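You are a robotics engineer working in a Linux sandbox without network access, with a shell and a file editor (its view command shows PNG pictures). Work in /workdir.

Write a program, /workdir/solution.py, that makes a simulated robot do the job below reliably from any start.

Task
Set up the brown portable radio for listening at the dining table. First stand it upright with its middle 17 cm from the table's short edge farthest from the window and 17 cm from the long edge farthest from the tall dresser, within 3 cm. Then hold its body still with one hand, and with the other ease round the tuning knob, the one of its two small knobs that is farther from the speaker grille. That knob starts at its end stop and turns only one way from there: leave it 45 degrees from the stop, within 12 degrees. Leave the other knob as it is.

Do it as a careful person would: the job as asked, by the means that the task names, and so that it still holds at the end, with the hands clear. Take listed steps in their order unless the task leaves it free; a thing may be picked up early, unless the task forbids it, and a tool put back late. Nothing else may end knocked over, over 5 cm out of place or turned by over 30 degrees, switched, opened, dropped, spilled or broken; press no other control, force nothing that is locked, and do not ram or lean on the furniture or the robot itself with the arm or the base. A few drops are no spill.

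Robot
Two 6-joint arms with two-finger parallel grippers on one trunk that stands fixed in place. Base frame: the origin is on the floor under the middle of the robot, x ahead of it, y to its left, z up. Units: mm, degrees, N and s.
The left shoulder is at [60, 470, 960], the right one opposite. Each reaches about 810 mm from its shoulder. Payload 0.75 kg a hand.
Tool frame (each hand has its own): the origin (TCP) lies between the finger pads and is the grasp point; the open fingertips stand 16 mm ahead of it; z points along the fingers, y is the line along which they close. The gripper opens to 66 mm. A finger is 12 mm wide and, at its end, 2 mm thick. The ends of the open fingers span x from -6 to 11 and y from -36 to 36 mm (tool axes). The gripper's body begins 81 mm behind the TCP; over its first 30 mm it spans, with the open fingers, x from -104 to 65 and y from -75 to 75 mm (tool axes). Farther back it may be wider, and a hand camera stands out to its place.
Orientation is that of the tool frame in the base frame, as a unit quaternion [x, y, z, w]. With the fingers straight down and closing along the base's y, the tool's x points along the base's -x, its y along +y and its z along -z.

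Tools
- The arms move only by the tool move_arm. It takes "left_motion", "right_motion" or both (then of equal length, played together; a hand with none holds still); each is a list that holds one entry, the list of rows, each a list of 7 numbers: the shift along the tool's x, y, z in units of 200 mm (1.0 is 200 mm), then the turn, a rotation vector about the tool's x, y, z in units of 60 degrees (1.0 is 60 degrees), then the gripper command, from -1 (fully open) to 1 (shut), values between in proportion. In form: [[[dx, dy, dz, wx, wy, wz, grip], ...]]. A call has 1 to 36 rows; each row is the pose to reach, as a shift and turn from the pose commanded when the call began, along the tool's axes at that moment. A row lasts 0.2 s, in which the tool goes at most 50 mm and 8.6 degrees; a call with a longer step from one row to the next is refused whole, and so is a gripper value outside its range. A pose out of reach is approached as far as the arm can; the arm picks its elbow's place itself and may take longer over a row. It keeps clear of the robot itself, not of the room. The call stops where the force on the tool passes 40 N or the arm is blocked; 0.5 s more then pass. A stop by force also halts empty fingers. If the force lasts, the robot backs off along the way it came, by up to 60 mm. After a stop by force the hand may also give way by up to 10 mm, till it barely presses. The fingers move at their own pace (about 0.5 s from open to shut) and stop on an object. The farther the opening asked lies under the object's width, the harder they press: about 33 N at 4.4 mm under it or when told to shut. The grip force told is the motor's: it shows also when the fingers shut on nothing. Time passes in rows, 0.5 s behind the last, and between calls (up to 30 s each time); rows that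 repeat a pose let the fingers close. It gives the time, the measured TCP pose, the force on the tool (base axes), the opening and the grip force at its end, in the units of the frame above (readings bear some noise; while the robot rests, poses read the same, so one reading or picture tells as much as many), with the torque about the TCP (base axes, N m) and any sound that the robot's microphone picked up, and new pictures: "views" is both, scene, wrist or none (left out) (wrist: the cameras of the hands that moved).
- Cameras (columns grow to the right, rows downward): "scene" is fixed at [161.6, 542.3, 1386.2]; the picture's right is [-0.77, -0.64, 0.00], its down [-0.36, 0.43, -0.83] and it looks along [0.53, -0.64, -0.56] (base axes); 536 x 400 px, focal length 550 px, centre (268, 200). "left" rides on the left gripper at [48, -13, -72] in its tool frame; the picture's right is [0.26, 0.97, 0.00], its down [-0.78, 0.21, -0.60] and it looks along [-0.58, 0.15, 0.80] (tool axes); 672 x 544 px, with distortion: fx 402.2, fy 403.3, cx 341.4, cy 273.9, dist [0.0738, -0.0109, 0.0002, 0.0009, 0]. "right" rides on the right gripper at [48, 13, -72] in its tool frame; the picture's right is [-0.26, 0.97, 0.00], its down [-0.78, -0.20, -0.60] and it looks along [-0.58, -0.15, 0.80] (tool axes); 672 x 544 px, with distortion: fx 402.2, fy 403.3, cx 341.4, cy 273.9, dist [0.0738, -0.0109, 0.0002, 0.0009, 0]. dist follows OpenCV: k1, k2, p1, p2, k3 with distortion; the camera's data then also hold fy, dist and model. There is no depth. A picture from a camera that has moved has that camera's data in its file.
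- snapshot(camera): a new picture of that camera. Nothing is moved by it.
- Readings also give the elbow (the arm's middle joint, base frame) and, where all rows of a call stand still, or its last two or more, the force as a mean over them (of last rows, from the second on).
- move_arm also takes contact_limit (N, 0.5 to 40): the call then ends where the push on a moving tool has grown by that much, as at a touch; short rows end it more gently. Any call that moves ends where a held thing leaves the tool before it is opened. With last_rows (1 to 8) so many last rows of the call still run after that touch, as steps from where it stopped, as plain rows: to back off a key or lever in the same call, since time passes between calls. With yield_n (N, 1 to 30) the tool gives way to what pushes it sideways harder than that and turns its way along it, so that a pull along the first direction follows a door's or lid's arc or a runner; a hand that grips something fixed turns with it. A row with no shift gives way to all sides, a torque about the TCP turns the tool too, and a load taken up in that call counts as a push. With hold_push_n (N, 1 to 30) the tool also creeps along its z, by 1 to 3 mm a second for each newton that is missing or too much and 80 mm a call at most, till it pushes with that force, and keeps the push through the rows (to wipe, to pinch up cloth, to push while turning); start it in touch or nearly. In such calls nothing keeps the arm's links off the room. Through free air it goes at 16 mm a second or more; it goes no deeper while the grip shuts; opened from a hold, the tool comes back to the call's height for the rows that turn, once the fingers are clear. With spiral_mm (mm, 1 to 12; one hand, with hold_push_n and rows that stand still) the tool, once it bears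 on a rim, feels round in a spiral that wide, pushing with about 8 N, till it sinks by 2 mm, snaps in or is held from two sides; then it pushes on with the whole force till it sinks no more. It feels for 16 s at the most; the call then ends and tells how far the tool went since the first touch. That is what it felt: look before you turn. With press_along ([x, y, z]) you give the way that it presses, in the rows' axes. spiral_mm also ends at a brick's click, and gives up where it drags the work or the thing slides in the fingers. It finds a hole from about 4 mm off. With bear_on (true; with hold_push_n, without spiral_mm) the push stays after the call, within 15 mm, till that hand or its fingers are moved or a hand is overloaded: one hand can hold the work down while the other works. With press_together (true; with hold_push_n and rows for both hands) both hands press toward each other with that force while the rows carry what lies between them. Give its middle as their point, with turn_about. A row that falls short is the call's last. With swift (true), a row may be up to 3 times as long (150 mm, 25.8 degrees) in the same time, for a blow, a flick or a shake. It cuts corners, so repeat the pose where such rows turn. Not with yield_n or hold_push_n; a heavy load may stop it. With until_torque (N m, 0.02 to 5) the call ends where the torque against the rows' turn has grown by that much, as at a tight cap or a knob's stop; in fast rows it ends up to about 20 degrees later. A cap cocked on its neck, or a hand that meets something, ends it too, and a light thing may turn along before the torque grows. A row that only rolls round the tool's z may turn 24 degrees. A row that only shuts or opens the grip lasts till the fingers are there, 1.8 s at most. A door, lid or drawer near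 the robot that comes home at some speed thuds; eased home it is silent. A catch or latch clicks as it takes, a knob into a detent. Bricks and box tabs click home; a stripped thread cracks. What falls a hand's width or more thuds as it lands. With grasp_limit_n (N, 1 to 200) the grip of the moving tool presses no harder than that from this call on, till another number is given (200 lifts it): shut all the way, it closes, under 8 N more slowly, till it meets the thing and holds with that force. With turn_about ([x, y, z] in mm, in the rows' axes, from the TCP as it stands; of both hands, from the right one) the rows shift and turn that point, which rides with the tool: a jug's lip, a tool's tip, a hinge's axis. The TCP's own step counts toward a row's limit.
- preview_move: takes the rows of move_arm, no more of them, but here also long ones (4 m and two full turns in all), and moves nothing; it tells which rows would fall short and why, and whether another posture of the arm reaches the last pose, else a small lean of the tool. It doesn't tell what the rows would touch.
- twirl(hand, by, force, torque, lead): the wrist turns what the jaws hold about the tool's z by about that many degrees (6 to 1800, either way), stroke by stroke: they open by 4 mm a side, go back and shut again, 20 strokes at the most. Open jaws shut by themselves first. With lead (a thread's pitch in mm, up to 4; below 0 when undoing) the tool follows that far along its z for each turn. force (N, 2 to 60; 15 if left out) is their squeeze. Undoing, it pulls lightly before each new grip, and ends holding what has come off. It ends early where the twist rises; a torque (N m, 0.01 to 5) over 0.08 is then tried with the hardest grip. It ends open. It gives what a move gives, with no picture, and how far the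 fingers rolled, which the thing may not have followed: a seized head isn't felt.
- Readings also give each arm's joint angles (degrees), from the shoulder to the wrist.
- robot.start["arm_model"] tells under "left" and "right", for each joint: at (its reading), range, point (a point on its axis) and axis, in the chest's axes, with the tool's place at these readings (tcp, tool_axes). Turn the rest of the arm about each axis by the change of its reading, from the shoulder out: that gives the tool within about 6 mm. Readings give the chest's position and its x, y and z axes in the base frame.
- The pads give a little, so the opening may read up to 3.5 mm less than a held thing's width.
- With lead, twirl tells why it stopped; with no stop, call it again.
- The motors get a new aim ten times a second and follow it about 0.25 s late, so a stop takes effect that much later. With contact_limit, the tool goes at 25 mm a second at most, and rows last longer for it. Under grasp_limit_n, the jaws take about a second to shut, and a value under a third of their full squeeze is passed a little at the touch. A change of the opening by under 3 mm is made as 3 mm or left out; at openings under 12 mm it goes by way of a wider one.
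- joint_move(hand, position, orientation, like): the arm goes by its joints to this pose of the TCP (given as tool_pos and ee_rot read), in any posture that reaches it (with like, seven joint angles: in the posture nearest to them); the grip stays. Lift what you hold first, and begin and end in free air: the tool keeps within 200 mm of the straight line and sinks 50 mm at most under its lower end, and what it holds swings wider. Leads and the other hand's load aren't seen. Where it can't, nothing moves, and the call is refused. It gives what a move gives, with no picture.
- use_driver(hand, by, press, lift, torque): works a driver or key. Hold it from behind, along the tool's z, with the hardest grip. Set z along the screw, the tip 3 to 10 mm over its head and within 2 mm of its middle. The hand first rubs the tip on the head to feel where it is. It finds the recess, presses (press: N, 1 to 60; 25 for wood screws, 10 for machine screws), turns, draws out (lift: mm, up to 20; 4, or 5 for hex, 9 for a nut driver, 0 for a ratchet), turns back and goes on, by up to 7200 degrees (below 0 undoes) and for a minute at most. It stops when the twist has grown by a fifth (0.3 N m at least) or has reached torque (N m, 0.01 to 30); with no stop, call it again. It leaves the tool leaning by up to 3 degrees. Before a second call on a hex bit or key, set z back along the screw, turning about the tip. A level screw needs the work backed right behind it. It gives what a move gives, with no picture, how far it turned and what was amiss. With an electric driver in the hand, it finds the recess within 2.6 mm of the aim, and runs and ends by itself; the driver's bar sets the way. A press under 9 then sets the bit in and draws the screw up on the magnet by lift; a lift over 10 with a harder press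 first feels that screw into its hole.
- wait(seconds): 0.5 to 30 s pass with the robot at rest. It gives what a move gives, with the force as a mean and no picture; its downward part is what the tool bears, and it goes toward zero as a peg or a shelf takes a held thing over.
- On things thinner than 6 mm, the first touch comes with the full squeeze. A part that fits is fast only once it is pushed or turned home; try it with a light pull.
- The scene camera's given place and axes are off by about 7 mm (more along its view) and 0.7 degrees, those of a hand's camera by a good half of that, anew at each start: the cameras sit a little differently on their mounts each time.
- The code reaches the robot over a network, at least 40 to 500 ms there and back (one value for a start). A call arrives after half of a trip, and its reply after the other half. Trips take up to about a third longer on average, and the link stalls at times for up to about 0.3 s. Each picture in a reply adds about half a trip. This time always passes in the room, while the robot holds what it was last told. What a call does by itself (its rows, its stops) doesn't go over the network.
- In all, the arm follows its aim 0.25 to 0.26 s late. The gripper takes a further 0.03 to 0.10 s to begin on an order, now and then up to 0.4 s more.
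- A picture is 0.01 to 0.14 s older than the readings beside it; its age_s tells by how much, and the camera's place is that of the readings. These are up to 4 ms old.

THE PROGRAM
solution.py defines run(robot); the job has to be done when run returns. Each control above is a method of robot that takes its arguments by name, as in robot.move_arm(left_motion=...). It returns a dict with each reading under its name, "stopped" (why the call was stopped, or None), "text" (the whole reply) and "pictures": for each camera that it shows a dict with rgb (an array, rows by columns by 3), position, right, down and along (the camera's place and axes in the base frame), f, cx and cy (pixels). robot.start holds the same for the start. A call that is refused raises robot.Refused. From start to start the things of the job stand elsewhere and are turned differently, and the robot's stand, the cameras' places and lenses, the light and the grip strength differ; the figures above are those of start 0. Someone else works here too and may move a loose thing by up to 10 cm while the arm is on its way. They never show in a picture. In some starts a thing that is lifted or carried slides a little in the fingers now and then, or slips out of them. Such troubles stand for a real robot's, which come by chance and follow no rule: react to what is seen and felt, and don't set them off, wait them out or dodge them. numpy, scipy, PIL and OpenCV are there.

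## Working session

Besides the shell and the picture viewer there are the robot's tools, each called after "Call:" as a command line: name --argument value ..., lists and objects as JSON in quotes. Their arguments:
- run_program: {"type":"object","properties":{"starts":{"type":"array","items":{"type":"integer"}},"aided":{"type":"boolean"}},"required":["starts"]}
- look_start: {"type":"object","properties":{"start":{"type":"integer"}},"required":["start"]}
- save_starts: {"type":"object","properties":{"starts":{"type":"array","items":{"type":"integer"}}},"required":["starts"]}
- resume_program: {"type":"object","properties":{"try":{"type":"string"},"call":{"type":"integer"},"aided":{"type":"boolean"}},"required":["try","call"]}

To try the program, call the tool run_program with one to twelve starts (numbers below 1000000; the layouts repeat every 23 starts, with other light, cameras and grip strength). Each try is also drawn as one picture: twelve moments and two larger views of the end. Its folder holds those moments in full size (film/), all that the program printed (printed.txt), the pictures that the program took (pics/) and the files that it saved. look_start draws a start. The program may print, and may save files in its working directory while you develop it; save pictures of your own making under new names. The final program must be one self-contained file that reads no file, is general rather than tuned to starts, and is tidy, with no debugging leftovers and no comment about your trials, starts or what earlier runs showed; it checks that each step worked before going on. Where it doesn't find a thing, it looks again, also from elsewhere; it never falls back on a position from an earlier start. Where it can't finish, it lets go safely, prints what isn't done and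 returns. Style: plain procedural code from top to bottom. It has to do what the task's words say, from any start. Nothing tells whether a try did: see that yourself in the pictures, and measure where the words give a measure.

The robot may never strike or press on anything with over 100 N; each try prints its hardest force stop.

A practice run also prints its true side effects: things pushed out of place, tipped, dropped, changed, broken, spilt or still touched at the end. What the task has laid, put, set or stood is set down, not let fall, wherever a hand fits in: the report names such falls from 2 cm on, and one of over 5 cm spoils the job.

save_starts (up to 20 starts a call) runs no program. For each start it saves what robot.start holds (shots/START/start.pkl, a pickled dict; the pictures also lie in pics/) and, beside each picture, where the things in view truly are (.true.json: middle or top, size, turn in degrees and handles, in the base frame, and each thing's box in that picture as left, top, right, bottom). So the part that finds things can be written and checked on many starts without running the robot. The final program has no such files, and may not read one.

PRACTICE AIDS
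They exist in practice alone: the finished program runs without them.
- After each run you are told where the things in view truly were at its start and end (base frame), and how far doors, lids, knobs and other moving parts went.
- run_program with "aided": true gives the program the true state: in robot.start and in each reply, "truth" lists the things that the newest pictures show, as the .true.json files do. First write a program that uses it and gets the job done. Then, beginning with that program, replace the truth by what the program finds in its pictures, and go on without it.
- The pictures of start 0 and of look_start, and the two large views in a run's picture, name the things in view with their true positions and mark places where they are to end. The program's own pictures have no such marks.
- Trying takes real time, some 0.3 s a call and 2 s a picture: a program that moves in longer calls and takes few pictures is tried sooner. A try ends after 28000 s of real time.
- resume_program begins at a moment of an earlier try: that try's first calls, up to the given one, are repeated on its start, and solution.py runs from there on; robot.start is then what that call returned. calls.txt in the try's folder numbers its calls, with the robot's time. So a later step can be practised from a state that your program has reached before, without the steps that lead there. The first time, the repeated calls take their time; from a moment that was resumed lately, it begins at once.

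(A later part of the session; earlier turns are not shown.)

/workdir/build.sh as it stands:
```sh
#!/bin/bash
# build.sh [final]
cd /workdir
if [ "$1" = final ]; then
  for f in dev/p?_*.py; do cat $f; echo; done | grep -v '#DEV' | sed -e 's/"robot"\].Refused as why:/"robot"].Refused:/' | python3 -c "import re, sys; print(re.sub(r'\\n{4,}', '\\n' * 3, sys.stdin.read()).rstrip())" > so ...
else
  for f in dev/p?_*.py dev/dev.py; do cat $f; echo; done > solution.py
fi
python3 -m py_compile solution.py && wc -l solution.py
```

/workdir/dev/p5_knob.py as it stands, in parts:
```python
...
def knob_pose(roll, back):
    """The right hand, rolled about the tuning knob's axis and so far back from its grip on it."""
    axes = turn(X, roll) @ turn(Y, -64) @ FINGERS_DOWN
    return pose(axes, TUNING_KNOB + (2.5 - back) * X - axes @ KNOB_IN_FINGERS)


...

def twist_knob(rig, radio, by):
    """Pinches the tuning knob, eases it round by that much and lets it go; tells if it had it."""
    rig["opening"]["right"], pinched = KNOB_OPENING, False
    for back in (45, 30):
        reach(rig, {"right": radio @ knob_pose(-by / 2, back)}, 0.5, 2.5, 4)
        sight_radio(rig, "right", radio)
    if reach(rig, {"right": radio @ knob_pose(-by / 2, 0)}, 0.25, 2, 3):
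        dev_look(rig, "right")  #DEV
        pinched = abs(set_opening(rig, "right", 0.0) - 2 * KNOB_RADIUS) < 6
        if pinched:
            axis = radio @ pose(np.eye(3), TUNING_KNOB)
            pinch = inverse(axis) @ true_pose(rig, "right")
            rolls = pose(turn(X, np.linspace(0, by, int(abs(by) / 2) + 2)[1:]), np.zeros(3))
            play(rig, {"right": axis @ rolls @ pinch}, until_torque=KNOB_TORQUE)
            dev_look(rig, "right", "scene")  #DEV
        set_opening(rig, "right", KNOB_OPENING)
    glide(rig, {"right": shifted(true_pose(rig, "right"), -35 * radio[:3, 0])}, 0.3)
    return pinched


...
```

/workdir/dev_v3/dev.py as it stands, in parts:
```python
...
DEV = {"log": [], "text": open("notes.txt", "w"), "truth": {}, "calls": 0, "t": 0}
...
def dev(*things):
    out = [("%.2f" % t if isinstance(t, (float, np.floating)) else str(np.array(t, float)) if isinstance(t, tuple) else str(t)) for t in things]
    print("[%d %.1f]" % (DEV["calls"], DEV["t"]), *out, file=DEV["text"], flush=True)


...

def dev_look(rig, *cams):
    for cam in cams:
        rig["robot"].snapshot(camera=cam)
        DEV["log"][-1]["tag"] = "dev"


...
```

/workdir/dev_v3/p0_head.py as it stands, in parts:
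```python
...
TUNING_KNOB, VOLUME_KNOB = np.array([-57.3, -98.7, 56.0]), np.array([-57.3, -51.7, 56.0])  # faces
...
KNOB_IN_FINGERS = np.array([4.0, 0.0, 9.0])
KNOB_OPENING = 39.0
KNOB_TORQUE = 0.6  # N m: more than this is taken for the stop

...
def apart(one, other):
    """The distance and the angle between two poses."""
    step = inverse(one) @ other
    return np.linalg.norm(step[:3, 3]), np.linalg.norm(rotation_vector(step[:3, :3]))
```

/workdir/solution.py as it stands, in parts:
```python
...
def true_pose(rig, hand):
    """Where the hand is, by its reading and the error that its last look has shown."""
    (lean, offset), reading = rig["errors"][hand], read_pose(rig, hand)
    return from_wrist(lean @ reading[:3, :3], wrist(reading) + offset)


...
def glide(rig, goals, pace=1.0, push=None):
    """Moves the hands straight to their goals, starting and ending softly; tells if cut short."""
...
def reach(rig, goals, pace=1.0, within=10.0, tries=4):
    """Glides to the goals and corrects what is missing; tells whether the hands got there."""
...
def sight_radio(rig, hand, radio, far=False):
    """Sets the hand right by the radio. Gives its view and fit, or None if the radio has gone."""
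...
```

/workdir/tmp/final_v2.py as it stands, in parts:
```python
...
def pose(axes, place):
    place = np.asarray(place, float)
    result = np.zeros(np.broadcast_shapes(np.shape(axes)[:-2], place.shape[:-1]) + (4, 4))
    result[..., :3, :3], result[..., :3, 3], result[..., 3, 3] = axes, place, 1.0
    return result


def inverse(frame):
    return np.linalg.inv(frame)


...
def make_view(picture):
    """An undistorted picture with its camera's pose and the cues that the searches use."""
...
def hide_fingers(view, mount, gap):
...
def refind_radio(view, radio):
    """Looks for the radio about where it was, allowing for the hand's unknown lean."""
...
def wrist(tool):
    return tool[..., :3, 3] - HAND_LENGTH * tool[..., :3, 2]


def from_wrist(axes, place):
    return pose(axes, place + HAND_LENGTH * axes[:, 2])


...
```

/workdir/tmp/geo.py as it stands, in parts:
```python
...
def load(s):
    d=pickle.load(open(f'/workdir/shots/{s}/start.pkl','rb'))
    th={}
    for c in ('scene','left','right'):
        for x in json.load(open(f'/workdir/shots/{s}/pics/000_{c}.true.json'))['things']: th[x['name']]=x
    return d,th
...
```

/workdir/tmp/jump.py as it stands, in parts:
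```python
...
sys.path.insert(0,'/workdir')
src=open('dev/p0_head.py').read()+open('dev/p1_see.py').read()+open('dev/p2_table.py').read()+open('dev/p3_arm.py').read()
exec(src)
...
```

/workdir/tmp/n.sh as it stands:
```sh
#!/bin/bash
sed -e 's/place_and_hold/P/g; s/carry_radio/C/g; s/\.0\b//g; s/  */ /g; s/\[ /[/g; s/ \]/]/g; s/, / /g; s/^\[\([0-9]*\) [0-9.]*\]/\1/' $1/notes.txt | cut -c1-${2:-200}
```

```bash
cd /workdir && cat > tmp/pinch.py <<'EOF'
import sys, glob, pickle, numpy as np
sys.path.insert(0, 'tmp')
import final_v2 as S
np.set_printoptions(precision=1, suppress=True, linewidth=200)
for d in sorted(sum((glob.glob(a) for a in sys.argv[1:]), [])):
    try: log = pickle.load(open(d + '/log.pkl', 'rb'))
    except Exception as e: continue
    last = None
    for e in log:
        if 'right' not in e['pictures']: continue
        gap = e['r']['right_finger_gap']
        if e['tag'] == 'sight' and 30 < gap < 45: last = e
        if e['tag'] == 'dev' and 30 < gap < 45 and last is not None and len(e['pictures']) == 1:
            rd = lambda q: S.pose(S.Rotation.from_quat(q['r']['right_ee_rot']).as_matrix(), q['r']['right_tool_pos'])
            radio, mount = last['radio'], last['mount']
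            tool0 = radio @ last['fit']['camera'] @ S.inverse(mount)
            lean, off = tool0[:3, :3] @ rd(last)[:3, :3].T, S.wrist(tool0) - S.wrist(rd(last))
            believed = S.from_wrist(lean @ rd(e)[:3, :3], S.wrist(rd(e)) + off)
            v = S.make_view(e['pictures']['right']); v['camera'] = believed @ mount; S.hide_fingers(v, mount, gap)
            f = S.refind_radio(v, radio)
            seen = f['camera'] @ S.inverse(mount)
            k = lambda t: t[:3, :3] @ S.KNOB_IN_FINGERS + t[:3, 3] - S.TUNING_KNOB - 2.5 * S.X
            print(d[5:], 'calls since sight', e['call'] - last['call'] - 1, 'believed', k(S.inverse(radio) @ believed), 'seen', k(seen), f['edges'], '%.2f' % f['share'], f['sure'], flush=True)
EOF
timeout 550 python3 tmp/pinch.py 'runs/025*' 'runs/028*' 'runs/018*' 'runs/017*'
```

```text
017_start100 calls since sight 3 believed [-0.1 -0.7 -3.4] seen [-0.1 -2.3 -4.1] 42 0.88 True
017_start101 calls since sight 1 believed [-0.5 -1.5  0.3] seen [-0.1 -0.6  1. ] 39 0.81 True
017_start102 calls since sight 3 believed [-0.6 -1.  -0.6] seen [ 0.2  0.6 -0.3] 43 0.90 True
017_start103 calls since sight 1 believed [-0.7  0.3 -1.1] seen [ 0.4  0.2 -0.8] 41 0.87 True
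017_start104 calls since sight 1 believed [-0.1 -0.3  0.6] seen [ 1.  -0.3  1.1] 49 0.98 True
017_start105 calls since sight 2 believed [1.3 1.  1.2] seen [2.2 1.1 1.3] 47 0.96 True
017_start106 calls since sight 2 believed [ 0.9 -0.2 -0.8] seen [ 2.3 -0.2 -0.8] 48 0.98 True
017_start108 calls since sight 2 believed [ 0.4 -0.3 -1.9] seen [ 1.  -1.1 -2.1] 45 0.92 True
017_start109 calls since sight 1 believed [ 0.5  1.1 -1. ] seen [ 0.2 -0.3 -3.2] 47 0.92 True
017_start110 calls since sight 1 believed [-1.6 -0.1 -0. ] seen [-1.7  0.2  0.3] 41 0.85 True
017_start111 calls since sight 1 believed [ 0.1  0.8 -1.8] seen [ 0.7  0.7 -2.1] 44 0.92 True
018_start107 calls since sight 1 believed [ 0.5  0.7 -0.3] seen [ 0.6  0.2 -0.3] 43 0.88 True
018_start115 calls since sight 3 believed [-0.2 -0.3  1.2] seen [-0.3 -0.6  1.1] 42 0.88 True
018_start116 calls since sight 2 believed [-0.8  1.1 -0.7] seen [ 0.4  1.6 -0.3] 48 0.96 True
018_start117 calls since sight 1 believed [ 0.5  1.6 -0.1] seen [ 0.1  1.4 -0.6] 41 0.85 True
018_start118 calls since sight 1 believed [ 0.1 -0.7  0.9] seen [ 1.2 -0.2  0.9] 44 0.88 True
018_start120 calls since sight 1 believed [ 0.2 -1.7 -0.1] seen [ 0.8 -2.2 -1.1] 36 0.78 True
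018_start121 calls since sight 1 believed [ 0.2 -0.7 -1.1] seen [ 0.3 -1.  -1.4] 43 0.90 True
018_start122 calls since sight 2 believed [ 0.1  0.4 -0.8] seen [ 1.6 -0.9 -1.1] 41 0.85 True
018_start126 calls since sight 1 believed [ 0.4 -1.3  0.5] seen [ 3.2 -1.   2.5] 48 1.00 True
018_start128 calls since sight 2 believed [ 0.8 -0.1 -1.1] seen [ 1.1 -0.3 -1.1] 42 0.91 True
018_start130 calls since sight 1 believed [0.2 0.5 0.1] seen [1.6 0.6 0.6] 44 0.90 True
018_start132 calls since sight 1 believed [ 1.2  0.7 -1.2] seen [ 0.5  0.7 -2.6] 43 0.86 True
025_start153 calls since sight 1 believed [ 0.6 -0.7  0.2] seen [ 1.3 -1.1 -0.4] 47 0.96 True
025_start176 calls since sight 1 believed [ 0.5  1.4 -0.5] seen [ 2.   0.6 -0.5] 44 0.90 True
025_start199 calls since sight 1 believed [ 0.2  1.7 -0.8] seen [ 0.5  0.6 -1. ] 38 0.79 True
025_start245 calls since sight 2 believed [ 0.1 -0.2 -1. ] seen [ 1.8 -1.6 -1.3] 46 0.94 True
025_start46 calls since sight 2 believed [ 0.9  0.8 -0.3] seen [ 1.5  0.3 -1. ] 46 0.94 True
025_start52 calls since sight 2 believed [ 0.5 -0.2 -1.1] seen [ 2.  -0.4 -0.6] 43 0.91 True
025_start58 calls since sight 1 believed [-1.1 -0.5 -0.7] seen [-0.3 -0.5 -0.1] 44 0.92 True
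025_start59 calls since sight 1 believed [ 0.7  1.  -0.3] seen [ 0.8  1.2 -0.3] 40 0.83 True
025_start61 calls since sight 1 believed [-0.2  0.2 -1.6] seen [ 0.4 -0.9 -2. ] 48 0.98 True
025_start63 calls since sight 2 believed [ 0.8 -0.7 -0.5] seen [ 0.7 -1.4 -2. ] 41 0.84 True
025_start75 calls since sight 2 believed [ 1.  -0.2  0.1] seen [ 1.4 -0.6  0.2] 39 0.83 True
025_start84 calls since sight 1 believed [-0.1 -0.2 -0. ] seen [ 0.4 -1.4 -0.4] 41 0.85 True
028_start308 calls since sight 1 believed [ 0.9  0.1 -0.5] seen [2.5 1.6 0.4] 44 0.90 True
028_start313 calls since sight 1 believed [ 0.5 -0.5 -0.3] seen [ 1.3 -1.  -0.5] 45 0.96 True
028_start313 calls since sight 1 believed [ 0.  -0.5 -0.7] seen [ 1.6  0.4 -0.3] 42 0.88 True
```

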